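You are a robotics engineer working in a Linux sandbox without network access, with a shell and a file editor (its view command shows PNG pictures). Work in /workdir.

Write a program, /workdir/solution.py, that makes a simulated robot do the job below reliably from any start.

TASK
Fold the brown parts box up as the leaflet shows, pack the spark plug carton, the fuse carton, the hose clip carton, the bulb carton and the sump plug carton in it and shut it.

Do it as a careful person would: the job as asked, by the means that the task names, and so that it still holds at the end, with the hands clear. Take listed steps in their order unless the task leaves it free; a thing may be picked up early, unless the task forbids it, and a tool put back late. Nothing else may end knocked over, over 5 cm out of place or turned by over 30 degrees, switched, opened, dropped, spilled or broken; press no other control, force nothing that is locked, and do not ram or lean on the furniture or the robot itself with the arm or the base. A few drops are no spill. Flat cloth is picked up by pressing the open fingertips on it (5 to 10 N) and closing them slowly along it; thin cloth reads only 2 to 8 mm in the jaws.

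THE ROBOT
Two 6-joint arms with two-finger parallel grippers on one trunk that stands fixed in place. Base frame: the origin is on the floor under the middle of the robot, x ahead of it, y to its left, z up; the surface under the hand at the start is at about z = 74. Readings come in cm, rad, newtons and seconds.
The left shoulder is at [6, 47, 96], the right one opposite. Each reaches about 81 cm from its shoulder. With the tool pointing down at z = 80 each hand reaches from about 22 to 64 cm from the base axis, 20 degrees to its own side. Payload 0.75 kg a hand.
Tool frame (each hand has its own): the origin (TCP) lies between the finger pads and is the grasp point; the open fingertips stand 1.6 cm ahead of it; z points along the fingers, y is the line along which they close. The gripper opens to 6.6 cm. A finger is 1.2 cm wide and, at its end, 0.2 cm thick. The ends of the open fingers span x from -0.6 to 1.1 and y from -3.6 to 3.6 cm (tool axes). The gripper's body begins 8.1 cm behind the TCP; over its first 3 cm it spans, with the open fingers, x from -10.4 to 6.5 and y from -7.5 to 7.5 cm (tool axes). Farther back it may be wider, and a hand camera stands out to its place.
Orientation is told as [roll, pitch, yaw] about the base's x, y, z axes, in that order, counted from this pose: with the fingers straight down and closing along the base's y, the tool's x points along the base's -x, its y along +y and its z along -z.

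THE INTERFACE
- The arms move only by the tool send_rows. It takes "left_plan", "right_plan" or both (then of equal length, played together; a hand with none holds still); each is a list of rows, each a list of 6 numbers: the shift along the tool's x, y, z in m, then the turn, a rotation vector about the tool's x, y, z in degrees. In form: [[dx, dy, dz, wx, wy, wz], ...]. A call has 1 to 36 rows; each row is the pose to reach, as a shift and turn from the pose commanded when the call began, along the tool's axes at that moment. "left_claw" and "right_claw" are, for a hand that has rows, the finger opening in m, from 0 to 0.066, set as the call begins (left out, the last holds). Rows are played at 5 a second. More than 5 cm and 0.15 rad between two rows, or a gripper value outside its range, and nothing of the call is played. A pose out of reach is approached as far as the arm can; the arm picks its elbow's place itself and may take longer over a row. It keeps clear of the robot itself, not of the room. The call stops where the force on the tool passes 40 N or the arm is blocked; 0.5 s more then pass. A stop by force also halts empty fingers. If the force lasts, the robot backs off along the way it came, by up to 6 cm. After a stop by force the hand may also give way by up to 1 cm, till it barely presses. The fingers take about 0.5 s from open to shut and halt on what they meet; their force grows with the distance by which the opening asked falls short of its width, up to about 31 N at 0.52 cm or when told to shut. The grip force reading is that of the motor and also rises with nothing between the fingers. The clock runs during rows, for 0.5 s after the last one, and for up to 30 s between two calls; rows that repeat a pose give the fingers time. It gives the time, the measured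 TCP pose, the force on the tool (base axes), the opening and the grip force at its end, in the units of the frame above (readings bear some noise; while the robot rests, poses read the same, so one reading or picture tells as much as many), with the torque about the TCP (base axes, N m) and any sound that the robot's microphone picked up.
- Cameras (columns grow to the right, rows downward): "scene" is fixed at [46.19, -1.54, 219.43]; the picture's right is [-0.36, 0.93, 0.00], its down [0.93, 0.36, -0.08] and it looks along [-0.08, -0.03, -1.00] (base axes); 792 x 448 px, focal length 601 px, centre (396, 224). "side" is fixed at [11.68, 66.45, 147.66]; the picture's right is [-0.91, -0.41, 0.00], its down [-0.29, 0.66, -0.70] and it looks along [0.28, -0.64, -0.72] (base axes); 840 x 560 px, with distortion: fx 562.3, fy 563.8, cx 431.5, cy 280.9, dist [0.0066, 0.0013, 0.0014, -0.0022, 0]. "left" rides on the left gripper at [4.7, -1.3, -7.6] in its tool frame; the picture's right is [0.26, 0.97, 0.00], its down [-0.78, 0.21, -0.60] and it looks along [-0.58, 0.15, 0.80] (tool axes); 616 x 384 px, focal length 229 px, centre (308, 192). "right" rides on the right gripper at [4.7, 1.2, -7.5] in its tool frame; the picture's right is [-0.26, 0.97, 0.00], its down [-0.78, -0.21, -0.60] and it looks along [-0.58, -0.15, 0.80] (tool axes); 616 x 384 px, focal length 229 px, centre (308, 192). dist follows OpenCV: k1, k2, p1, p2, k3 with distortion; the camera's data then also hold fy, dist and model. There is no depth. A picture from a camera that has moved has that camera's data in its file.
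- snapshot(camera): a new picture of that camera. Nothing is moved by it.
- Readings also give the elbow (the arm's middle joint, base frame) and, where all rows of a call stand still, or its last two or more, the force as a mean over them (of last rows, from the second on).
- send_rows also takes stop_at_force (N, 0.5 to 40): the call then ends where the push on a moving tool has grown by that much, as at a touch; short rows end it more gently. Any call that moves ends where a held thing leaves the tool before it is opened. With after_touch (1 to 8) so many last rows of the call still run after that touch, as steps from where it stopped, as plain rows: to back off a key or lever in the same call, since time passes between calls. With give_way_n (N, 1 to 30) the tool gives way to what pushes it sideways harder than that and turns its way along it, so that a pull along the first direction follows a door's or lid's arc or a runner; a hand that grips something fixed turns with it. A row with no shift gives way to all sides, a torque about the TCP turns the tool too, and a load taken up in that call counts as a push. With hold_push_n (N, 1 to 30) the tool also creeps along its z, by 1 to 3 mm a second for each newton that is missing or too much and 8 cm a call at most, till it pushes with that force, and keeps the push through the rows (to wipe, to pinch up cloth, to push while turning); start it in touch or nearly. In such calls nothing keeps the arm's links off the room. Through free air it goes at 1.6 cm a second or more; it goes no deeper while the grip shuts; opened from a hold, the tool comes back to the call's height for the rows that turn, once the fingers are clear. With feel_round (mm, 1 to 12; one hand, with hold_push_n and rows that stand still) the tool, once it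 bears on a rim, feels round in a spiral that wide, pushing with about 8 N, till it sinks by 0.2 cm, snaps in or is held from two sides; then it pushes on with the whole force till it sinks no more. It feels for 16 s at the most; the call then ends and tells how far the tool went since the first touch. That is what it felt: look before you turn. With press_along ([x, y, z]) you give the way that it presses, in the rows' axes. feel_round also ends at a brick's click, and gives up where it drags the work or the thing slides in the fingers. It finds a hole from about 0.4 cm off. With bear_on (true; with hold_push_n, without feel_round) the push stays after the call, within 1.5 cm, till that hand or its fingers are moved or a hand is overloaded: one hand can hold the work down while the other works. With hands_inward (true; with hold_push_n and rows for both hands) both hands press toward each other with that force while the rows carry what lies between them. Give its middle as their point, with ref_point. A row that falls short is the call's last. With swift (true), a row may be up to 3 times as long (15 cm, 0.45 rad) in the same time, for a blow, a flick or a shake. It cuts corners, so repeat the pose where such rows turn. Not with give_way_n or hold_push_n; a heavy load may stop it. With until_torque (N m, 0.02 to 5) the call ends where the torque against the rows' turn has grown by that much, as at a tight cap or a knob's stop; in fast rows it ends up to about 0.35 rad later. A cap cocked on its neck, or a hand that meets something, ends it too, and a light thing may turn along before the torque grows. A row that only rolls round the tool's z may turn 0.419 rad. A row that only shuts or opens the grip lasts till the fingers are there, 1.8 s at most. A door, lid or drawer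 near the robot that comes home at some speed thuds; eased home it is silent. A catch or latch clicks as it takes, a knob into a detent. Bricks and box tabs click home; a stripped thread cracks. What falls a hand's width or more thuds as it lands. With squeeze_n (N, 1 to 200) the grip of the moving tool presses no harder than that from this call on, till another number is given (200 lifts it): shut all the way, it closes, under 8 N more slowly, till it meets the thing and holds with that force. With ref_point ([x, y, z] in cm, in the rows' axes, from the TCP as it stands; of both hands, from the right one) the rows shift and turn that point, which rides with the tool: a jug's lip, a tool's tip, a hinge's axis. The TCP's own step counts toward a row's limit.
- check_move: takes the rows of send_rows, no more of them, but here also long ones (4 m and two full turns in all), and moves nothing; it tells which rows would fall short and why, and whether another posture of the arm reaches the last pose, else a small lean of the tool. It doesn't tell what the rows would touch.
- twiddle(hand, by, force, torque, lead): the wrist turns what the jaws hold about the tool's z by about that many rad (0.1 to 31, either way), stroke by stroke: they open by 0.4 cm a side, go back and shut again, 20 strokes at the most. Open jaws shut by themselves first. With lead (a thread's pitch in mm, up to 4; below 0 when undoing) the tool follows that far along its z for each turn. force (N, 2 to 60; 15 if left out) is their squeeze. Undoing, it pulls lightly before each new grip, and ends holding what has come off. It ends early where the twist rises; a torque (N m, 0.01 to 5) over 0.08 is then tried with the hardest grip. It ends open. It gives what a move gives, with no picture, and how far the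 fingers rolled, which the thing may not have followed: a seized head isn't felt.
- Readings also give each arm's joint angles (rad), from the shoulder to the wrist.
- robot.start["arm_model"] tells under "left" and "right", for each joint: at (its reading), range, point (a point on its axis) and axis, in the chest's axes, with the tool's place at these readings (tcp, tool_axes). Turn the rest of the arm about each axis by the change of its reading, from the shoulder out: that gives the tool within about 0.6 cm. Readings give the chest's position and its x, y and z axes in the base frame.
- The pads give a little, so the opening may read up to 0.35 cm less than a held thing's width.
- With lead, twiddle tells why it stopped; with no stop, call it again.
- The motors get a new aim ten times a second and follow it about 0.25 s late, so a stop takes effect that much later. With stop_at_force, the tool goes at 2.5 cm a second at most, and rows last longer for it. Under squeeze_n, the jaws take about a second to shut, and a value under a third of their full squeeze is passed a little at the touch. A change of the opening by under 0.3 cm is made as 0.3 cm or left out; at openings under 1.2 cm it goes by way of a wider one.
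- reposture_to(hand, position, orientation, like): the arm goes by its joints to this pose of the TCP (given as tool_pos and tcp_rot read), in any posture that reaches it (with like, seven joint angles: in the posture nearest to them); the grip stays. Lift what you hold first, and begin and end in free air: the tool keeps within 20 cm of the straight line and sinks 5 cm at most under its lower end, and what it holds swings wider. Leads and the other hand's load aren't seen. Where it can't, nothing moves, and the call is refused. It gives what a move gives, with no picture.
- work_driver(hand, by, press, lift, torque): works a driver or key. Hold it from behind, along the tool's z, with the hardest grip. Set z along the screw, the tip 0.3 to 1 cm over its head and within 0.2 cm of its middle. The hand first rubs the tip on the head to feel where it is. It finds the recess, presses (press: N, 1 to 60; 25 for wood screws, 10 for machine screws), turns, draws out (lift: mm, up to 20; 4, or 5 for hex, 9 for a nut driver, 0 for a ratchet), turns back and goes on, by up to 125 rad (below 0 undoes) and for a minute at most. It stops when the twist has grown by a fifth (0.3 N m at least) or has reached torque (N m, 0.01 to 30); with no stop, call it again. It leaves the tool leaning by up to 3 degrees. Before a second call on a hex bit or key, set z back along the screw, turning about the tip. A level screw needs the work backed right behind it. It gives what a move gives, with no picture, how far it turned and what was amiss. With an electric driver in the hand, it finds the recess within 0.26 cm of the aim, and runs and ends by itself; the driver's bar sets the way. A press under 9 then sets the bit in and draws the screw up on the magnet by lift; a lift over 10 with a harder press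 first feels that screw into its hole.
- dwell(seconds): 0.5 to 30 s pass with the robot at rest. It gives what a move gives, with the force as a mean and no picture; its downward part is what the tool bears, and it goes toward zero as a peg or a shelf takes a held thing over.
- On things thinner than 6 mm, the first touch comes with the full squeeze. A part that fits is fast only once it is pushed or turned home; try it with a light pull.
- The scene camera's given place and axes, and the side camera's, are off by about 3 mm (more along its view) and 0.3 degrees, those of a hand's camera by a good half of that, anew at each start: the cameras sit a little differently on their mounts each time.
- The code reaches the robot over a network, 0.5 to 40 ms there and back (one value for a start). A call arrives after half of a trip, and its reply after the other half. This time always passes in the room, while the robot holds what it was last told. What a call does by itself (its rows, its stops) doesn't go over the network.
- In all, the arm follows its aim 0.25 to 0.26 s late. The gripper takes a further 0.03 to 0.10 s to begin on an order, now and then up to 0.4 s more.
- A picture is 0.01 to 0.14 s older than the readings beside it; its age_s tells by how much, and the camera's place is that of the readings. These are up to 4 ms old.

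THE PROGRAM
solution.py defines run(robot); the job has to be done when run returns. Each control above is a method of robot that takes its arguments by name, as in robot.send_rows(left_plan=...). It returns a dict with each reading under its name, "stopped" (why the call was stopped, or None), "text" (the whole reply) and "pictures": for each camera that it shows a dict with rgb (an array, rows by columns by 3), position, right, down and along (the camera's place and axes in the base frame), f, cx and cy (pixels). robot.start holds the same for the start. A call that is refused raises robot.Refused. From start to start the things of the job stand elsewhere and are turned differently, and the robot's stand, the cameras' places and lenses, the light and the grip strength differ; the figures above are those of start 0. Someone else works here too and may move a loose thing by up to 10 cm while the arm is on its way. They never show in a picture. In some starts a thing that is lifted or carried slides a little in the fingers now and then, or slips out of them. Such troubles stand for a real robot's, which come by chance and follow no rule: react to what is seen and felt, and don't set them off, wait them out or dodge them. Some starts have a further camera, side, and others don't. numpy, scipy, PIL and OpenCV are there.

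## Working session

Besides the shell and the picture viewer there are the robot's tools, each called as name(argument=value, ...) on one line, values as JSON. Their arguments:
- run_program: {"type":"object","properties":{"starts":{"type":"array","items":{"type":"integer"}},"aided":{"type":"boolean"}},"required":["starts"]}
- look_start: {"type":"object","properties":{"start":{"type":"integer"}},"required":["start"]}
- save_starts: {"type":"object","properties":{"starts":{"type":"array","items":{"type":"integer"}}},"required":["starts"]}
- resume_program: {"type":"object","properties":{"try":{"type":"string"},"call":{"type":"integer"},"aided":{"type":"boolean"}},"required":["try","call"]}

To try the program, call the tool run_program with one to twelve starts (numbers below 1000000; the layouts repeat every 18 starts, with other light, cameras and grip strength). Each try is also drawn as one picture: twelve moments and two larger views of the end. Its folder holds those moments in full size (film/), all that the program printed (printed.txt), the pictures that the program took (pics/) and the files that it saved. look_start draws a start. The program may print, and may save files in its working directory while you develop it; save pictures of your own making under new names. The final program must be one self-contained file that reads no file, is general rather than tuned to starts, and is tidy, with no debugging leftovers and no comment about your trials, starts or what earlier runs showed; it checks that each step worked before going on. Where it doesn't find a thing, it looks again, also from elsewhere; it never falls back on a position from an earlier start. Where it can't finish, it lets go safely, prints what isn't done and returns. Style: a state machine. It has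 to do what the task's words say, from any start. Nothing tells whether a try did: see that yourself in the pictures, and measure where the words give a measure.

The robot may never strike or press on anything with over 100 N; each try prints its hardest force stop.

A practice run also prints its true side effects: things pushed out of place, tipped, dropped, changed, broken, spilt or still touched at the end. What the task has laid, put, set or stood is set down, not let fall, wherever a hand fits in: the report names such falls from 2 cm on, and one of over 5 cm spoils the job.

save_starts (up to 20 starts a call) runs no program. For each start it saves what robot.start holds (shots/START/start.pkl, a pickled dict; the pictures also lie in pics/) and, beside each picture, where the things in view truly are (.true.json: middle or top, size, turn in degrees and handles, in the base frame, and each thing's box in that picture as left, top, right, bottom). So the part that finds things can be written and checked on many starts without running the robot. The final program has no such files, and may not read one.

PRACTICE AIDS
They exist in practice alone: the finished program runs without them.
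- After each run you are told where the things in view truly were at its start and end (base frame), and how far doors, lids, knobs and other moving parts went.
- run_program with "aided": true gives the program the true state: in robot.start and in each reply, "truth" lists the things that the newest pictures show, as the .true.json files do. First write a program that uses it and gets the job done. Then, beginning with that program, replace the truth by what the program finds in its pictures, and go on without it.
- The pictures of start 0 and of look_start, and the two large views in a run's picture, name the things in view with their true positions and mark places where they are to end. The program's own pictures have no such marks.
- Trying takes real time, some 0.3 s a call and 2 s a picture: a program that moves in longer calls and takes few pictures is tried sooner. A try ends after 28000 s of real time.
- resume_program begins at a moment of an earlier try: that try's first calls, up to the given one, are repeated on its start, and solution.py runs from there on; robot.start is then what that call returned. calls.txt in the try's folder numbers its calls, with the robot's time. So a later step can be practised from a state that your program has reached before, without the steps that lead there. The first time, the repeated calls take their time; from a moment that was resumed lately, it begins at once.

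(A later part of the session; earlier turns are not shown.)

```bash
cd /workdir; cat src/d_workplace.py; cat src/c_motion.py
```

```text
# ---------------------------------------------------------------- moving about the bench

NO_PUSH = np.zeros(3)
PLATFORM_EDGE, PLATFORM_TOP = 18.0, 83.3  # the robot's own deck overhangs the bench
# Where the box is worked on, with y toward the front arm's side, and where hands come low around it.
Place = namedtuple('Place', 'x y room')
FOLDING_PLACE = Place(40.3, 4.0, (((-19, 19), (-24, 26)), ((-3.5, 10), (-34, 0)), ((-4.5, 4.5), (0, 38))))
PACKING_PLACE = Place(35.5, 2.5, (((-4.5, 4.5), (0, 43)),))
ROOM_FOR_BLANK = (((-17.5, 17.5), (-15.5, 27)), ((-12, 12), (-21, 33.5)))
# Offset from the blank's middle, lean away from the arm, lean across, and roll, for the left hand.
CALIBRATION_VIEWS = (((-3, 10, 15), 0.3, 0, 0), ((2, 8, 10), 0.5, 0.4, 70), ((-6, 6, 10), 0, -0.4, -70),
                     ((-3, 2, 10), 0.6, -0.3, -20), ((-2, 6, 9), 0.7, -0.6, 60), ((-4, 14, 11), 0, 0.3, 30))


class Workplace(Rig):
    """Knows where things are, and moves the hands in the box frame.

    The front arm is the one on the front wall's side, the rear arm the one on the lid's.
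    """

    def __init__(self, robot):
        super().__init__(robot)
        self.box = self.bench = self.leaflet = None
        self.cartons = [Carton(name) for name in CARTONS]
        self.packed = []

    @property
    def front(self):
        return self.arms[self.box.mirror < 0]

    @property
    def rear(self):
        return self.arms[self.box.mirror > 0]

    def other(self, arm):
        return self.arms[arm is self.arms[0]]

    def tool(self, point, fingers, x=X, finger=None, gap=OPEN, depth=1.6):
        """The pose that brings to a point the middle between the fingers, or the finger on one side."""
        axes = self.box.axes
        R = frame(axes @ fingers, axes @ x)
        y = 0 if finger is None else gap / 2 * np.sign(R[:, 1] @ axes @ finger)
        return Pose(self.box.world(point) - R @ [FINGERTIP[0], y, depth], R)

    def plan(self, arm, poses, push=None, **how):
        return arm.line(poses, push=None if push is None else self.box.axes @ push, **how)

    def go(self, arm, poses, push=None, **how):
        self.play(self.plan(arm, poses, push, **how))

    def swing(self, arm, pose, **how):
        self.play(arm.swing(pose, **how))

    def rise(self, arm, height, **how):
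        self.go(arm, [arm.raised(arm.goal, height)], step=2.5, **how)

    def draw_back(self, arm, distance, **how):
        self.go(arm, [Pose(arm.goal.p - arm.goal.R[:, 2] * distance, arm.goal.R)], step=2.5, **how)

    def relax(self, arm):
        self.go(arm, [arm.goal], NO_PUSH, rest=2)

    def reach(self, arm, pose, above, claw, tolerance=0.15):
        """Come down on a pose from above and settle there."""
        self.swing(arm, arm.raised(pose, above), claw=claw)
        self.go(arm, [pose], step=2, rest=1, learn=True)
        self.settle(arm, tolerance)

    def pinch(self, arm, what):
        self.go(arm, [arm.goal], claw=0, rest=4)
        if not 0.08 < arm.gap < 0.6:
            raise Trouble(f'the fingers missed the {what}')

    def stand_by(self, arm, x=X):
        """Wait above the arm's own end of the blank."""
        y, height = (-18, 11) if arm is self.front else (27, 11 + 22 * sin(self.box.angle['back']))
        self.swing(arm, self.tool((0, y, height), lean(22, y * Y), x))

    def hold_down(self, arm, y, tilt=30):
        """Press on the middle line of the box with closed fingers, so that it stays put."""
        def fingertips(z):
            return self.tool((0, y, z), lean(tilt, -Y if arm is self.front else Y))

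        self.stand_by(self.other(arm))
        self.swing(arm, fingertips(9.5), claw=0, rest=1)
        self.check_box_unmoved()
        self.go(arm, [fingertips(1.5)], step=2, rest=1, learn=True)
        self.settle(arm, 0.3)
        self.go(arm, [fingertips(0.4)], step=0.3, rest=1)
        self.go(arm, [arm.goal], -22 * Z, rest=2)

    def let_go(self, arm, height=9):
        self.relax(arm)
        self.rise(arm, height)

    def stow(self, *arms):
        """Take hands out over the bench's ends, where they hide nothing."""
        for arm in arms:
            if arm.goal.p[2] < TABLE + 22:
                self.rise(arm, TABLE + 22 - arm.goal.p[2])
        self.play(*(arm.swing(Pose(vec(20, 66 * arm.side, 104), TOOL_DOWN), claw=OPEN) for arm in arms))

    def obstacles(self, but=None):
        others = [each.points() for each in self.cartons if each is not but]
        return cKDTree(np.vstack([self.box.surface()] + others))

    def crowding(self, arm, pose, gap, obstacles):
        """By how much the gripper comes too near to anything, at a pose and on the way down to it."""
        poses = [arm.raised(pose, height) for height in (3, 7)] + [pose]
        if not all(arm.reaches(each, 0.06) for each in poses):
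            return math.inf
        shape = np.tile(gripper_points(gap), (len(poses), 1))
        points = np.vstack([each.p + gripper_points(gap) @ each.R.T for each in poses])
        (x, _, z), up = points.T, FINGERTIP[2] - shape[:, 2]
        on_leaflet = self.leaflet[map_index(points + X * (1.5 - 0.8 * (z - TABLE))[:, None])]
        distance = np.min([obstacles.query(points, distance_upper_bound=2)[0],
                           np.hypot((x - PLATFORM_EDGE).clip(0), (z - PLATFORM_TOP).clip(0)) - 0.3,
                           np.linalg.norm((points - arm.shoulder)[:, :2], axis=1) - 11,
                           np.where(up > 2, z - TABLE - 0.6, 2), np.where(on_leaflet, -1, 2)], 0)
        return np.max(0.35 + 0.07 * up.clip(0, 10) - distance)

    def pressing(self, arm, tracks, obstacles):
        """Poses in which the closed fingertips press along the first of some tracks that they can."""
        for points, tilt, swing in product(tracks, (22, 32, 10, 42, 50), (0, 30, -30, 60, -60, 90, -90)):
            R = frame(lean(tilt, rot(Z * math.radians(swing)) @ (arm.shoulder - points[0]) * [1, 1, 0]), -X)
            poses = [Pose(point - R @ FINGERTIP, R) for point in points]
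            if all(self.crowding(arm, Pose(p + 0.3 * Z, R), 0, obstacles) < 0.1 and arm.inverse(Pose(p, R))[4] > 0.35
                   for p, _ in (poses[0], poses[len(poses) // 2], poses[-1])):
                return poses
        raise Trouble(f'the {arm.name} hand cannot press at {np.round(tracks[0][0]).tolist()}')

    # ---- seeing

    def overviews(self):
        """Pictures of the bench: from the fixed cameras, then from the hands, which must be stowed."""
        yield self.scene_picture()
        if 'side' in self.robot.start['pictures']:
            yield Picture(self.robot.snapshot(camera='side')['pictures']['side'])
        for arm in self.arms:
            for x, y in ((32, 40), (50, 36), (38, 14)):
                pose = Pose(vec(x, y * arm.side, TABLE), frame(lean(20, arm.side * Y), -X))
                self.swing(arm, arm.raised(pose, 24), claw=OPEN, rest=2)
                yield self.hand_picture(arm)
            self.stow(arm)

    def find_blank(self):
        self.bench, self.leaflet = bench_maps(self.scene_picture())
        for picture in self.overviews():
            box = Box(vec(FOLDING_PLACE.x, 0, TABLE), math.pi)
            if box.search(picture, np.radians(np.arange(0, 360, 3))):
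                self.box = Box(box.centre, box.yaw)
                if self.box.fit([picture], shift=(2, 4)) > 0.5:
                    return
        raise Trouble('the blank is not to be seen')

    def sight_blank(self, arm):
        """Locate the hand's camera against the blank from several poses, and its fingertips."""
        views, pictures = [], []
        for offset, away, across, roll in CALIBRATION_VIEWS:
            point = self.box.centre + vec(*offset) * [1, arm.side, 1]
            out = unit((point - arm.shoulder) * [1, 1, 0])
            axes = frame(-Z + out * away + np.cross(Z, out) * across * arm.side,
                         rot(Z * math.radians(roll * arm.side)) @ -out)
            self.swing(arm, arm.raised(Pose(point, axes), 0), claw=OPEN, rest=2)
            picture = self.hand_picture(arm)
            pictures.append(picture)
            expected = picture.project(arm.pose.p + FINGERTIP_CORNERS @ arm.pose.R.T)
            picture.slack = (2, 8)
            if self.box.fit([picture], shift=(1e-3, 1e-3), reaches=(40, 30, 20, 12, 8, 5, 4, 3, 3)) > 0.45:
                views.append((arm.q, picture))
        self.stow(arm)
        if len(views) < 4:
            raise Trouble(f'the {arm.name} camera does not find the blank')
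        return views, fingertip_pixels(pictures, expected)

    def calibrate_on_blank(self):
        shift, turn = self.calibrate([self.sight_blank(arm) for arm in self.arms])
        self.box.centre, self.box.yaw = rot(Z * turn) @ self.box.centre + shift, self.box.yaw + turn
        scene = self.scene_picture()
        scene.slack = (0.35, 0.3)
        if self.box.fit([scene], shift=(1e-3, 1e-3), reaches=(8, 6, 4, 3, 3)) < 0.5:
            raise Trouble('the blank has been moved')
        self.scene_pose = scene.pose

    def find_cartons(self):
        """Locate every carton that is not packed yet; the hands must be stowed."""
        missing = [carton for carton in self.cartons if carton not in self.packed]
        for picture in self.overviews():
            missing = [carton for carton in missing if not carton.search(picture, self.bench)]
            if not missing:
                return self.stow_all()
        raise Trouble(f'the {missing[0].name} carton is not to be seen')

    def stow_all(self, but=None):
        out = [arm for arm in self.arms if arm is not but and abs(arm.goal.p[1]) < 62]
        if out:
            self.stow(*out)

    def look(self, ranges=None, viewer=None):
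        """Update the box's pose, and the angles of the hinges named with the range each may be in.

        If an angle stays in doubt, the viewer, a free hand, looks again from higher up.
        """
        ranges, pictures = ranges or {}, []
        for again in (False, True):
            if again:
                self.rise(viewer, 7, claw=OPEN, rest=1)
            pictures += [self.hand_picture(arm) for arm in self.arms if abs(arm.goal.p[1]) < 45]
            pictures.append(self.scene_picture())
            if self.box.fit(pictures, ignore=ranges) < 0.3:
                self.find_box_again(pictures, ranges)
            lead = min([self.box.scan(pictures, hinge, *span) for hinge, span in ranges.items()], default=99)
            self.box.fit(pictures, loose=ranges, reaches=(5, 4, 3))
            if lead > 5 or viewer is None:
                break
        return self.box.angle

    def check_box_unmoved(self):
        centre, yaw = self.box.centre, self.box.yaw
        self.look()
        if np.linalg.norm(self.box.centre - centre) + 15 * abs(wrap(self.box.yaw - yaw)) > 2.5:
            raise Trouble('the box has been moved')

    def find_box_again(self, pictures, ranges):
        for picture in pictures[::-1]:
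            box = copy.deepcopy(self.box)
            if (box.search(picture, box.yaw + np.radians(np.arange(-45, 46, 3)))
                    and box.fit(pictures, ignore=ranges, shift=(2, 5)) > 0.3):
                self.box = box
                return
        raise Trouble('the box is not to be seen')

    # ---- shifting the box

    def placed(self, place, share=1.0):
        """A copy of the box that has come a share of the way to a place, square to the robot."""
        box = copy.deepcopy(self.box)
        box.centre = box.centre + share * (vec(place.x, place.y * box.mirror, TABLE) - box.centre)
        box.yaw += share * wrap(math.pi * (box.mirror > 0) - box.yaw)
        return box

    def is_at(self, place, slack):
        goal = self.placed(place)
        return (abs(vec(*(goal.centre - self.box.centre)[:2], goal.yaw - self.box.yaw)) < slack * vec(0.9, 2, 0.05)).all()

    def drag_box(self, place):
        """Press a fingertip of each hand on the card and slide it to a place."""
        boxes = [self.placed(place, share) for share in np.linspace(0, 1, 13)]
        obstacles = self.obstacles()
        front = (-3,) if self.box.angle['front'] > 5 else (-15, -10, -3)
        rear = (5,) if self.box.angle['back'] > 5 else (24, 17, 10)
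        paths = {arm: self.pressing(arm, [[box.world((0, y, 0.4)) for box in boxes] for y in choices], obstacles)
                 for arm, choices in ((self.front, front), (self.rear, rear))}
        for arm, path in paths.items():
            self.swing(arm, arm.raised(path[0], 10), claw=0)
        self.look()
        if np.linalg.norm(self.box.centre - boxes[0].centre) > 1.5:
            return
        self.play(*(arm.line([arm.raised(path[0], 1)], step=2, rest=1, learn=True) for arm, path in paths.items()))
        self.play(*(arm.line(path[:1], step=0.3, rest=2, push=-8 * Z) for arm, path in paths.items()))
        ways = {arm: (path[-1].p - path[0].p) / max(0.7, np.linalg.norm(path[-1].p - path[0].p))
                for arm, path in paths.items()}
        self.play(*(arm.line(path[1:] + [Pose(path[-1].p + 0.3 * ways[arm], path[-1].R)], step=2, rest=1,
                             push=5 * ways[arm] - 11 * Z) for arm, path in paths.items()))
        self.box = boxes[-1]
        self.play(*(arm.line([arm.goal], rest=2, push=NO_PUSH) for arm in paths))
        self.play(*(arm.line([arm.raised(arm.goal, 11)], step=2.5) for arm in paths))
        self.look()

    def room_needed(self, place):
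        """Map of where the blank slides on its way to a place, and where the hands come low there."""
        needed = np.zeros(MAP_POINTS.shape[:2], bool)
        for share in np.linspace(0, 1, 9):
            local = self.placed(place, share).local(MAP_POINTS)
            for (x0, x1), (y0, y1) in ROOM_FOR_BLANK + place.room * int(share):
                needed |= (local[..., 0] > x0) & (local[..., 0] < x1) & (local[..., 1] > y0) & (local[..., 1] < y1)
        return needed


# ---------------------------------------------------------------- the arms

OPEN = 6.6
FINGERTIP = vec(0.25, 0, 1.6)
FINGERTIP_CORNERS = np.array([(0.85, -OPEN / 2, 1.6), (0.85, OPEN / 2, 1.6)])
TOOL_DOWN = np.diag([-1.0, 1.0, -1.0])
LINKS = np.array([(0, 0, 0), (5.955, 0, 30), (0, 0, 30), (0, 0, 0), (0, 0, 0), (0, 0, 19.97)])
JOINT_RANGE = np.array([(-3.05, 3.05), (-1.81, 1.22), (0.04, 3.1), (-3.05, 3.05), (-1.83, 2.19), (-3.05, 3.05)])
STIFFNESS = vec(43, 265, 227, 30, 80, 20)  # N m / rad
SAG = vec(0, 0.00185, 0.0015, 0.01, 0.0035, 0)  # rad per N m of the arm's own weight
FRICTION = vec(0.0045, 0.002, 0.007, 0.003, 0.0025, 0.003)  # rad by which a joint trails its aim
FRICTION_GAIN = vec(0, 0.001, 0, 0, 0, 0)

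Plan = namedtuple('Plan', 'arm rows claw push learn')


def gripper_points(gap):
    """Points on the gripper in its tool frame: rail, both cameras, wrist and fingers."""
    blocks = (((-1.5, 2), (-7.5, 7.5), (-10, -7.2)), ((2, 6.8), (-2.6, 2.6), (-10, -7.2)),
              ((-11.2, -6.5), (-2.2, 2.2), (-13.3, -9)), ((-3, 3), (-3, 3), (-22, -10)))
    fingers = [(0.25 + across * min(0.6 + 0.32 * up, 2.7),
                side * (gap / 2 + 0.07 * up + outer * min(0.2 + 0.43 * up, 2.4)), 1.6 - up)
               for up in np.arange(0, 8.9, 0.55) for across in (-1, 0, 1) for side in (-1, 1) for outer in (0, 1)]
    return np.vstack([grid(*block, step=1.5) for block in blocks] + [fingers])


class Arm:
    """One arm: its kinematics, its calibration, and aims that make up for its soft joints."""

    def __init__(self, name, reply):
        self.name, self.side = name, 1 if name == 'left' else -1
        self.shoulder = vec(6, 47 * self.side, 96)
        self.joint_axes = np.array([-self.side * Z, Y, Y, -self.side * Z, Y, -self.side * Z])
        self.offset = np.zeros(6)  # true joint angles less the readings
        self.mount = np.zeros(6)  # shift and turn of the camera on the tool
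        self.read(reply)
        self.restart()

    def read(self, reply):
        turn = Rotation.from_euler('xyz', reply[self.name + '_tcp_rot']).as_matrix()
        self.reading = Pose(vec(*reply[self.name + '_tool_pos']), turn @ TOOL_DOWN)
        self.q = np.delete(reply[self.name + '_joint angles'], 2)
        implied = self.inverse(self.reading)
        if implied is not None and abs(implied - self.q).max() < 0.004:
            self.q = (self.q + implied) / 2
        self.force = vec(*reply[self.name + '_ft_force'])
        self.gap = reply[self.name + '_finger_gap']

    def restart(self):
        """Take the place where the arm stands as its aim, as the robot does after a stop."""
        self.wanted, self.goal = self.q, self.pose
        self.sent = self.q + self.lag(self.q, 0)
        self.bias, self.heading, self.push = np.zeros(6), np.zeros(6), np.zeros(3)

    def chain(self, q):
        """The tool's pose, and each joint's axis and a point on it."""
        p, R, axes, pivots = self.shoulder, np.eye(3), [], []
        for angle, axis, link in zip(q, self.joint_axes, LINKS):
            axes.append(R @ axis)
            pivots.append(p)
            R = R @ rot(axis * angle)
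            p = p + R @ link
        return Pose(p, R), np.array(axes), np.array(pivots)

    def forward(self, q):
        return self.chain(q)[0]

    @property
    def pose(self):
        return self.forward(self.q + self.offset)

    def wrist(self, pose):
        return pose.p - pose.R @ LINKS[5] - self.shoulder

    def inverse(self, pose):
        wrist, upper, lower = self.wrist(pose), np.linalg.norm(LINKS[1]), LINKS[2, 2]
        bend = (wrist @ wrist - upper ** 2 - lower ** 2) / (2 * upper * lower)
        if abs(bend) > 1:
            return None
        bend, crook = math.acos(bend), math.atan2(LINKS[1, 0], LINKS[1, 2])
        swing = math.atan2(wrist[1], wrist[0])
        tip = (math.atan2(math.hypot(*wrist[:2]), wrist[2]) - crook
               - math.atan2(lower * math.sin(bend), upper + lower * math.cos(bend)))
        M = (rot(Z * swing) @ rot(Y * (tip + bend + crook))).T @ pose.R
        return vec(swing, tip, bend + crook, math.atan2(M[1, 2], M[0, 2]), math.acos(np.clip(M[2, 2], -1, 1)),
                   math.atan2(M[2, 1], -M[2, 0])) * self.joint_axes.sum(1)

    def reaches(self, pose, margin=0.0):
        q = self.inverse(pose)
        return q is not None and (abs(q - self.offset - JOINT_RANGE.mean(1)) < np.ptp(JOINT_RANGE, 1) / 2 - margin).all()

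    def solve(self, pose):
        """Joint readings at which the tool truly has a pose."""
        if not self.reaches(pose):
            raise Trouble(f'the {self.name} arm cannot reach {np.round(pose.p).tolist()}')
        return self.inverse(pose) - self.offset

    def raised(self, pose, height):
        """A pose lifted by a height, and drawn toward the shoulder if it would be too far."""
        wrist = self.wrist(pose) + Z * height
        excess = max(0, math.hypot(*wrist[:2]) - math.sqrt(58 ** 2 - wrist[2] ** 2))
        return Pose(pose.p + Z * height - unit(wrist * [1, 1, 0]) * excess, pose.R)

    def lag(self, q, heading):
        """How far the joints stay behind their aims, by weight and by friction."""
        (p, R), axes, pivots = self.chain(q)
        load = np.zeros(6)
        for mass, centre, joints in ((1.2, pivots[2], 2), (0.9, pivots[3], 3), (0.9, p - R @ [1, 0, 12], 6)):
            load[:joints] += mass * 0.098 * np.cross(axes[:joints], centre - pivots[:joints])[:, 2]
        return SAG * load + heading * (FRICTION + FRICTION_GAIN * abs(load))

    def aim(self, q, push):
        """Joint aims that bring the arm to q and let its fingertips push with a force there."""
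        self.heading = np.clip(self.heading + (q - self.wanted) / 0.002, -1, 1)
        self.wanted = q
        (p, R), axes, pivots = self.chain(q)
        torque = np.cross(axes, p + R @ FINGERTIP - pivots) @ push / 100
        return q + self.lag(q, self.heading) + self.bias + torque / STIFFNESS

    def line(self, poses, step=1.0, turn=0.1, rest=0, claw=None, push=None, learn=False):
        """Plan straight moves through poses, so many cm and rad a row, then some rows of rest."""
        rows, a = [], self.goal
        for b in poses:
            count = math.ceil(max(1, np.linalg.norm(b.p - a.p) / step, turn_between(a.R, b.R) / turn))
            whole = rotvec(a.R.T @ b.R)
            for share in np.arange(1, count + 1) / count:
                rows.append(self.solve(Pose(a.p + (b.p - a.p) * share, a.R @ rot(whole * share))))
            a = b
        self.goal = a
        return Plan(self, rows + rows[-1:] * rest, claw, push, learn)

    def swing(self, pose, rest=0, claw=None):
        """Plan a move through free air in which all joints turn evenly."""
        way = self.solve(pose) - self.wanted
        poses = [self.forward(self.wanted + way * k / 8) for k in range(9)]
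        count = math.ceil(8 * max(max(np.linalg.norm(a.p - b.p) / 3.5, turn_between(a.R, b.R) / 0.125, 0.1)
                                  for a, b in zip(poses, poses[1:])))
        self.goal, self.bias = pose, np.zeros(6)
        rows = [self.wanted + way * min(1, k / count) for k in range(1, count + rest + 1)]
        return Plan(self, rows, claw, np.zeros(3), False)

    def camera(self, on_tool, q):
        """The camera's true pose, from its told pose in the tool frame and the joint readings."""
        p, R = self.forward(q + self.offset)
        return Pose(p + R @ (on_tool.p + self.mount[:3]), R @ rot(self.mount[3:]) @ on_tool.R)


class Rig:
    """Plays the arms' plans on the robot and takes its pictures."""

    def __init__(self, robot):
        self.robot = robot
        self.arms = [Arm(name, robot.start) for name in HANDS]
        self.scene_pose = None
        self.carrying = None  # the arm that holds a carton, and the pose in which it took it

    def take(self, reply):
        for arm in self.arms:
            arm.read(reply)
        return reply

    def dwell(self, seconds):
        self.take(self.robot.dwell(seconds=seconds))

    def reposture(self, arm, position):
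        """Go to a place with the fingers down; afterwards the arm's aim is known exactly."""
        q = arm.inverse(Pose(position, TOOL_DOWN))
        self.take(self.robot.reposture_to(hand=arm.name, position=position.tolist(), orientation=[0, 0, 0],
                                          like=np.insert(q, 2, 0).tolist()))
        arm.restart()
        arm.sent = q

    def play(self, *plans, **options):
        count = max(len(plan.rows) for plan in plans)
        before = {plan.arm: plan.arm.q for plan in plans}
        aims = []
        for arm, rows, _, push, _ in plans:
            change = 0 if push is None else push - arm.push
            aims.append([arm.sent] + [arm.aim(rows[min(k, len(rows) - 1)], arm.push + change * min(1, (k + 1) / min(count, 3)))
                                      for k in range(count)])
            arm.push = arm.push + change
        rows = self.subdivide(list(before), np.array(aims).swapaxes(0, 1))
        options.update({plan.arm.name + '_claw': plan.claw / 100 for plan in plans if plan.claw is not None})
        while rows:
            rows = rows[self.send(list(before), rows[:36], options):]
        for arm in (plan.arm for plan in plans if plan.learn):
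            trailing = (abs(arm.q - before[arm]) > 0.004) & (abs(arm.heading) > 0.9)
            arm.bias += 0.8 * (arm.wanted - arm.q) * trailing

    @staticmethod
    def subdivide(arms, aims):
        """Rows of joint aims, with rows put in where a step is longer than the robot takes."""
        rows = []
        for a, b in zip(aims, aims[1:]):
            for count in range(1, 40):
                between = [a + (b - a) * k / count for k in range(count + 1)]
                poses = [[arm.forward(row[k]) for row in between] for k, arm in enumerate(arms)]
                if all(np.linalg.norm(m.p - n.p) < 4.5 and turn_between(m.R, n.R) < 0.14
                       for each in poses for m, n in zip(each, each[1:])):
                    break
            rows += between[1:]
        return rows

    def send(self, arms, rows, options):
        """Send rows of joint aims as one call; tell how many of them are done with."""
        plans = {}
        for k, arm in enumerate(arms):
            p, R = arm.forward(arm.sent)
            plans[arm.name + '_plan'] = [[*(R.T @ (pose.p - p) / 100).tolist(), *np.degrees(rotvec(R.T @ pose.R)).tolist()]
                                         for pose in (arm.forward(row[k]) for row in rows)]
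        reply = self.take(self.robot.send_rows(**plans, **options))
        for k, arm in enumerate(arms):
            arm.sent = rows[-1][k]
        if not reply['stopped']:
            return len(rows)
        lost_hold = 'left the tool' in reply['text']
        if self.carrying or not lost_hold:
            for arm in self.arms:
                arm.restart()
            raise Trouble(reply['stopped'])
        aims = np.array([arm.sent for arm in self.arms])
        for arm in self.arms:
            arm.sent = arm.q + arm.lag(arm.q, 0)
        done = int(re.search(r'in row (\d+)', reply['text'])[1])
        aims[[self.arms.index(arm) for arm in arms]] = rows[min(done, len(rows)) - 1]
        self.send(self.arms, self.subdivide(self.arms, np.array([[arm.sent for arm in self.arms], aims]))[:36], {})
        return done

    def settle(self, arm, tolerance):
        """Shift the aims until the arm's readings meet its goal."""
        for _ in range(3):
            if np.linalg.norm(arm.pose.p - arm.goal.p) < tolerance:
                return
            short = arm.wanted - arm.q
            behind = short * arm.heading > 0
            beyond = ~behind & (abs(short) > 0.0012)
            arm.bias += short * (behind + 0.7 * beyond)
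            arm.heading = np.where(beyond, np.sign(short), arm.heading)
            self.play(Plan(arm, [arm.wanted] * 2, None, None, False))

    def hand_picture(self, arm):
        picture = Picture(self.robot.snapshot(camera=arm.name)['pictures'][arm.name])
        (p, R), (eye, axes) = arm.reading, picture.pose
        picture.on_tool = Pose(R.T @ (eye - p), R.T @ axes)
        picture.pose = arm.camera(picture.on_tool, arm.q)
        picture.slack = (0.5, 1.2) if np.linalg.norm(arm.push) > 3 else (0.15, 0.4)
        return picture

    def scene_picture(self):
        return Picture(self.robot.snapshot(camera='scene')['pictures']['scene'], self.scene_pose, (0.03, 0.03))

    def calibrate(self, sightings):
        """Fit joint offsets and camera mounts to each arm's sightings of the blank.

        Gives the shift and the turn about the origin's vertical by which the blank was misplaced.
        """
        def errors(values):
            shift, turn = vec(*values[24:26], 0), rot(Z * values[26])
            parts = [values / np.concatenate([np.repeat([0.03, 0.2, 0.004], [6, 3, 3])] * 2 + [[0.7, 0.7, 0.007]])]
            for arm, own, (views, tips) in zip(self.arms, values[:24].reshape(2, 12), sightings):
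                arm.offset, arm.mount = own[:6], own[6:]
                for q, picture in views:
                    p, R = arm.camera(picture.on_tool, q)
                    parts += [(p - turn @ picture.pose.p - shift) / 0.08, rotvec(R @ (turn @ picture.pose.R).T) / 0.004]
                lens = copy.copy(picture)
                lens.pose = Pose(picture.on_tool.p + own[6:9], rot(own[9:]) @ picture.on_tool.R)
                parts.append((lens.project(FINGERTIP_CORNERS) - tips).ravel() / 0.8)
            return np.concatenate(parts)

        values = least_squares(errors, np.zeros(27), loss='soft_l1', f_scale=2, x_scale='jac').x
        if np.median(abs(errors(values))) > 1.5:
            raise Trouble('the hand cameras disagree about the blank')
        for arm in self.arms:
            arm.goal = arm.forward(arm.wanted + arm.offset)
        return vec(*values[24:26], 0), values[26]
```

```bash
cd /workdir; cat src/e_cartons.py; cat dev/dry2.py; cat dev/tw.sh
```

```text
# ---------------------------------------------------------------- handling the cartons

# Each carton's middle on the floor of the box, and the way its length lies. The rim of the floor
# stays free for the lid's wings and flap.
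SLOTS = {'spark plug': (-3.9, -2.7, X), 'fuse': (4.8, -2.55, X), 'hose clip': (-5.0, 2.5, Y),
         'bulb': (-0.15, 2.6, Y), 'sump plug': (5.0, 2.6, Y)}
HALF_TURN = np.diag([-1.0, -1.0, 1.0])
Transfer = namedtuple('Transfer', 'cost arm grip gap source target')


def combine(outer, inner):
    return Pose(outer.p + outer.R @ inner.p, outer.R @ inner.R)


def inverted(pose):
    return Pose(-pose.R.T @ pose.p, pose.R.T)


class CartonHandling(Workplace):
    """Picks cartons up and sets them down, on the bench or in the box."""

    def plan_transfer(self, carton, target, snug=0.1):
        """The best way to hold a carton so that it can be taken up and set down at a target."""
        obstacles, width, best = self.obstacles(carton), carton.size[1], Transfer(math.inf, *[None] * 5)

        def options(arm, pose, grip, gaps, limit):
            for each in (pose, Pose(pose.p, pose.R @ HALF_TURN)):
                tool = combine(each, grip)
                for gap in gaps:
                    crowding = self.crowding(arm, tool, gap, obstacles)
                    if crowding < limit:
                        strain = 0.15 * abs(arm.solve(tool)[5]) + max(0, np.linalg.norm(arm.wrist(tool)) - 56) / 3
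                        yield 4 * max(crowding, 0) + strain + gaps[0] - gap, gap, each

        for pitch in (0, 15, -15, 30, -30):
            R = rot(Y * math.radians(pitch)) @ TOOL_DOWN
            grip = Pose(Z * (carton.size[2] / 2 - 0.75) + R @ (0.8 * Z - FINGERTIP), R)
            for arm in self.arms:
                picks = list(options(arm, carton.pose, grip, (min(width + 2.2, OPEN), width + 1.2), 0.1))
                places = picks and list(options(arm, target, grip, (width + 0.5,), snug))
                if places:
                    pick, place = (min(each, key=lambda option: option[0]) for each in (picks, places))
                    cost = abs(pitch) / 25 + pick[0] + place[0]
                    if cost < best.cost:
                        best = Transfer(cost, arm, grip, pick[1], pick[2], place[2])
        return best if best.arm else None

    def travel(self, arm, pose, above, claw=None):
        """Go to some height above a pose, over whatever part of the box stands in between."""
        card, start = self.box.surface(), arm.goal
        way = np.linspace(start.p[:2], pose.p[:2], 20)
        beneath = card[cKDTree(way).query(card[:, :2])[0] < 8, 2]
        level = beneath.max(initial=TABLE + 2.5) + 4.5
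        if start.p[2] < level:
            self.rise(arm, level - start.p[2])
        self.swing(arm, arm.raised(pose, max(above, level - pose.p[2])), claw=claw)
        self.go(arm, [arm.raised(pose, above)], step=2, rest=2, learn=True)

    def spot(self, arm, carton):
        """Locate a carton with a hand's camera near where it should be; tell how far off it was."""
        picture, expected = self.hand_picture(arm), carton.pose.p
        pose, match = carton.fit(picture, carton.pose, 1.5, 20)
        if match > 0.55:
            carton.pose = pose
        elif not (carton.search(picture, self.bench & around(expected, 13))
                  or carton.search(self.scene_picture(), self.bench)):
            raise Trouble(f'the {carton.name} carton is not where it was')
        return np.linalg.norm(carton.pose.p - expected)

    def transfer(self, carton, plan):
        """Carry a carton as planned. False if it turns out to lie elsewhere, and is left alone."""
        arm, width = plan.arm, carton.size[1]
        self.stow_all(but=arm)
        carton.pose = plan.source
        self.travel(arm, combine(carton.pose, plan.grip), 7, plan.gap)
        if self.spot(arm, carton) > 1.2 or turn_between(carton.pose.R, plan.source.R) > 0.35:
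            return False
        pick = combine(carton.pose, plan.grip)
        self.go(arm, [arm.raised(pick, 2.6)], step=2, rest=1, learn=True)
        self.settle(arm, 0.15)
        self.go(arm, [pick], step=0.7, rest=1)
        self.go(arm, [pick], claw=0, rest=4)
        if abs(arm.gap - width + 0.15) > 0.45:
            self.rise(arm, 7, claw=plan.gap)
            return False
        held = combine(inverted(arm.pose), carton.pose)
        self.carrying = arm, pick
        self.travel(arm, combine(plan.target, plan.grip), 7)
        if arm.gap < width - 0.7:
            raise Trouble(f'the {carton.name} carton slipped out')
        self.set_down(carton, plan, held)
        return True

    def set_down(self, carton, plan, held):
        """Lower a held carton onto its target, allowing for how it now sits in the fingers."""
        arm, R = plan.arm, plan.target.R @ plan.grip.R
        held.p[1] = 0
        seen, match = carton.fit(self.hand_picture(arm), combine(arm.pose, held), 1.5, 15, arm.pose.R[:, 1])
        if match > 0.3:
            held = combine(inverted(arm.pose), seen)
        place = Pose(plan.target.p - R @ held.p - 0.05 * Z, R)
        self.go(arm, [arm.raised(place, 2.8)], step=1.5, rest=1, learn=True)
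        self.settle(arm, 0.12)
        self.go(arm, [place], step=0.5, rest=2)
        self.carrying = None
        self.go(arm, [place], claw=carton.size[1] + 0.6, rest=3)
        self.go(arm, [arm.raised(place, 2.5)], step=0.8)
        self.rise(arm, 6, rest=1)
        carton.pose = plan.target
        self.spot(arm, carton)

    def put_back(self):
        """Return a carton that is still in the fingers to where it was taken from."""
        (arm, pick), self.carrying = self.carrying, None
        if arm.gap > 1.5:
            self.travel(arm, pick, 4)
            self.go(arm, [pick], step=0.7, rest=2)

    def nearest_arm(self, carton):
        return self.arms[int(carton.pose.p[1] < 0)]

    def free_spots(self, carton, keep_free):
        """Poses on the bench with room for a carton and for fingers round it, nearest first."""
        taken = keep_free | ~self.bench | (MAP_X < PLATFORM_EDGE + 5)[:, None]
        for other in self.cartons:
            if other is not carton:
                taken |= around(other.pose.p, other.size[0] / 2 + 2)
        room = cv2.distanceTransform((~taken).astype(np.uint8), cv2.DIST_L2, 5) * MAP_CELL
        spots = MAP_POINTS[::4, ::4][room[::4, ::4] > carton.size[0] / 2 + 1]
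        spots = spots[np.linalg.norm((spots - self.nearest_arm(carton).shoulder)[:, :2], axis=1) < 56]
        return spots[np.argsort(np.linalg.norm(spots - carton.pose.p, axis=1))] + Z * carton.size[2] / 2

    def set_aside(self, carton, keep_free):
        """Move a carton to a free spot, or slide it toward one if the fingers can't get round it."""
        spots = self.free_spots(carton, keep_free)
        if not len(spots):
            raise Trouble(f'there is no room for the {carton.name} carton')
        for spot in spots[:9:2]:
            for axes in (carton.pose.R, np.eye(3)):
                plan = self.plan_transfer(carton, Pose(spot, axes))
                if plan:
                    return self.transfer(carton, plan)
        return self.slide(carton)

    def slide(self, carton):
        """Press a fingertip on a carton and draw it some way into the open."""
        arm = self.nearest_arm(carton)
        obstacles, top = self.obstacles(carton), carton.pose.p + Z * carton.size[2] / 2
        ways = [rot(Z * bearing) @ X for bearing in np.radians(np.arange(0, 360, 30))]

        def openness(shift):
            there = Pose(carton.pose.p + shift, carton.pose.R)
            points = carton.points(there)
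            if not self.bench[map_index(points)].all():
                return -math.inf
            return min(obstacles.query(carton.points(Pose(carton.pose.p + shift / 3, there.R)))[0].min() * 3,
                       obstacles.query(points)[0].min(), points[:, 0].min() - PLATFORM_EDGE - 3,
                       (66 - np.linalg.norm((there.p - arm.shoulder)[:2])) / 2)

        shift = max((8 * way for way in ways), key=openness)
        press = self.pressing(arm, [[top, top + shift]], obstacles)[0]
        self.stow_all(but=arm)
        self.travel(arm, press, 7, 0)
        before = carton.pose.p
        if self.spot(arm, carton) < 1.2:
            press = Pose(press.p + carton.pose.p - before, press.R)
            self.reach(arm, arm.raised(press, 1), 2, 0)
            self.go(arm, [press], step=0.3)
            self.play(arm.line([press], rest=2, push=-5 * Z))
            self.play(arm.line([Pose(press.p + shift, press.R)], step=0.7, rest=1, push=unit(shift) - 5 * Z))
            self.let_go(arm, 7)
            carton.pose = Pose(carton.pose.p + shift, carton.pose.R)
            self.spot(arm, carton)

    def clear_room(self, place):
        """Set aside the cartons that are in the way of the box at a place, or on its way there."""
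        needed = self.room_needed(place)
        keep_free = needed | self.room_needed(PACKING_PLACE)
        for _ in range(3 * len(self.cartons)):
            in_the_way = [carton for carton in self.cartons
                          if carton not in self.packed and needed[map_index(carton.points())].any()]
            if not in_the_way:
                return
            self.set_aside(in_the_way[0], keep_free)
        raise Trouble('cartons are still in the way')

    def bring_box_to(self, place, slack=1.0):
        for _ in range(4):
            self.clear_room(place)
            if self.is_at(place, slack):
                return
            self.drag_box(place)
        raise Trouble('the box does not slide to its place')

    def lies_inside(self, carton):
        local = self.box.local(carton.points())
        return abs(local[:, 0]).max() < 9.2 and -5.2 < local[:, 1].min() and local[:, 1].max() < 6.9

    def pack_carton(self, carton):
        x, y, along = SLOTS[carton.name]
        for _ in range(5):
            slot = Pose(self.box.world((x, y, CARD + carton.size[2] / 2)), frame(Z, self.box.axes @ along))
            plan = self.plan_transfer(carton, slot, snug=0.7)
            if plan is None:
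                self.set_aside(carton, self.room_needed(PACKING_PLACE))
            elif self.transfer(carton, plan):
                self.look()
                if self.lies_inside(carton):
                    return self.packed.append(carton)
        raise Trouble(f'the {carton.name} carton does not go into the box')


"""dry run: ideal arms, truth instead of vision"""
import traceback,sys,json,pickle,time
from sol import *
from scipy.spatial.distance import cdist
np.set_printoptions(precision=1,suppress=True,linewidth=200)
class Fake:
    class Refused(Exception): pass
    def __init__(s,n): s.start=pickle.load(open(f'/workdir/shots/{n}/start.pkl','rb'))
def truth(n):
    import glob
    T={}
    for f in glob.glob(f'/workdir/shots/{n}/pics/*.true.json'): T.update({t['name']:t for t in json.load(open(f))['things']})
    return T
REST={'side':92,'front ear':88,'back ear':95,'wing':95,'flap':76}
class Dry(Job):
    TRIES=1
    def __init__(s,n,verbose=0):
        super().__init__(Fake(n)); s.T=truth(n); s.verbose=verbose; s.t=0; s.calls=0; s.npic=0; s.clear(); s.moves=[]; s.stack=[]
    def clear(s): s.where={}; s.w=dict(apart=99,low=99,plat=99,leaf=0,q1=0,cart=99)
    def reposture(s,arm,p): arm.q=arm.inverse(Pose(p,TOOL_DOWN)); arm.restart()
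    def dwell(s,t): s.t+=t; s.calls+=1
    def settle(s,*a): s.t+=1; s.calls+=1
    def find_blank(s):
        s.bench,s.leaflet=bench_maps(Picture(s.robot.start['pictures']['scene'])); b=s.T['brown parts box']
        s.box=Box(vec(*b['centre'][:2],74),math.radians(b['yaw']))
        for c in s.cartons:
            t=s.T.get(c.name+' carton'); c.pose=Pose(vec(*t['centre']),rot(Z*math.radians(t['yaw'])))
    def calibrate_on_blank(s):
        for arm in s.arms:
            for offset, away, across, roll in CALIBRATION_VIEWS:
                point = s.box.centre + vec(*offset) * [1, arm.side, 1]
                out = unit((point - arm.shoulder) * [1, 1, 0])
                axes = frame(-Z + out * away + np.cross(Z, out) * across * arm.side, rot(Z * math.radians(roll * arm.side)) @ -out)
                s.swing(arm, arm.raised(Pose(point, axes), 0), claw=OPEN, rest=2)
            s.stow(arm)
    def find_cartons(s): pass
    def spot(s,*a): s.npic+=1; return 0.
    def hand_picture(s,a): return None
    def look(s,ranges=None,viewer=None):
        s.npic+=3
        for h in ranges or {}:
            if ranges[h][1]<=45: s.box.angle[h]=20
            elif ranges[h][1]>100: s.box.angle[h]=[v for k,v in REST.items() if k in h][0]
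        return s.box.angle
    def pinch(s,arm,what): s.go(arm,[arm.goal],claw=0,rest=4)
    def transfer(s,c,plan):
        s.moves.append(f'{c.name}:{plan.arm.name[0]}:{plan.cost:.1f}'); s.cw=c.size[1]; c.fit=lambda *a:(None,0); s.cur=c
        r=super().transfer(c,plan); s.cw=0; s.cur=None; return r
    def slide(s,c): s.moves.append(f'SLIDE {c.name}'); s.cur=c; super().slide(c); s.cur=None
    cw=0; cur=None
    def clamp_front(s): s.cw=1; super().clamp_front(); s.cw=0
    def play(s,*plans,**o):
        n=max(len(p.rows) for p in plans); w=s.w; s.t+=n*.2+.5; s.calls+=1
        for p in plans:
            if p.claw is not None: p.arm.gap=max(p.claw,s.cw)
            if p.push is not None: p.arm.push=p.push
        if s.box is None or s.cartons[0].pose is None: return
        others=cKDTree(np.vstack([c.points() for c in s.cartons if c is not s.cur and c not in s.packed]+[np.zeros((1,3))]))
        for k in range(n):
            for p in plans:
                A=p.arm; q=p.rows[min(k,len(p.rows)-1)]
                if abs(q-A.wanted).max()>.5: print('JUMP',s.stack,A.name,A.wanted,q)
                A.q=A.wanted=q; w['q1']=max(w['q1'],q[1])
            P={A:A.pose.p+gripper_points(A.gap)@A.pose.R.T for A in s.arms}
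            old=dict(w)
            if np.linalg.norm(s.arms[0].pose.p-s.arms[1].pose.p)<35: w['apart']=min(w['apart'],cdist(*P.values()).min())
            for p in plans:
                A=p.arm; x=P[A]; b=x[gripper_points(A.gap)[:,2]<-7]; w['low']=min(w['low'],b[:,2].min()-74)
                w['plat']=min(w['plat'],np.hypot((x[:,0]-18).clip(0),(x[:,2]-83.3).clip(0)).min()); w['leaf']=max(w['leaf'],(x[:,0]-.8*(x[:,2]-74))[abs(x[:,1])<46].max(initial=0))
                w['cart']=min(w['cart'],others.query(x,distance_upper_bound=9)[0].min())
            for key in w:
                if w[key]!=old[key]: s.where[key]=' '.join(f'{f.name}:{f.lineno}' for f in traceback.extract_stack()[:-1] if 'sol.py' in f.filename and f.name not in('run','go','swing'))[-75:]+f' row {k}/{n}'
def traced(name):
    def f(s,*a,**k):
        s.clear(); s.stack=[name]; t=s.t
        try: return getattr(Job,name)(s,*a,**k)
        finally:
            w=s.w; bad=[f'\n        {k} {s.where[k]}' for k,b in dict(apart=w['apart']<1.3,low=w['low']<1.5,plat=w['plat']<1.3,leaf=w['leaf']>59.5 and name!='pack',cart=w['cart']<1).items() if b]
            if s.verbose or bad: print('  ',name,f't {s.t-t:.0f}',' '.join(f'{k} {v:.1f}' if k!='q1' else f'q1 {v:.2f}' for k,v in w.items()),*bad)
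    return f
for x in list(State)[:-1]: setattr(Dry,x.name.lower(),traced(x.name.lower()))
if __name__=='__main__':
    for n in map(int,sys.argv[2:]):
        t0=time.time(); g=Dry(n,int(sys.argv[1])); print('start',n); g.run(); print('  t %.0f calls %d pics %d cpu %.0f'%(g.t,g.calls,g.npic,time.time()-t0),g.moves)
#!/bin/bash
# tw.sh run pattern : watch trace, compact
grep -h "$2" /workdir/runs/$1*/trace.txt | sed -E 's/^([0-9]+) [0-9]+ [a-z_]*\//\1 /; s/rows [0-9]+ //; s/  */ /g; s/\[ /[/g; s/ \]/]/g; s/push \[-?0\. -?0\. -?0\.\] //; s/goal \[[^]]*\] //; s/\|\| \[[^]]*\] -?[0-9]+/|/' | cut -c1-${3:-190}
```

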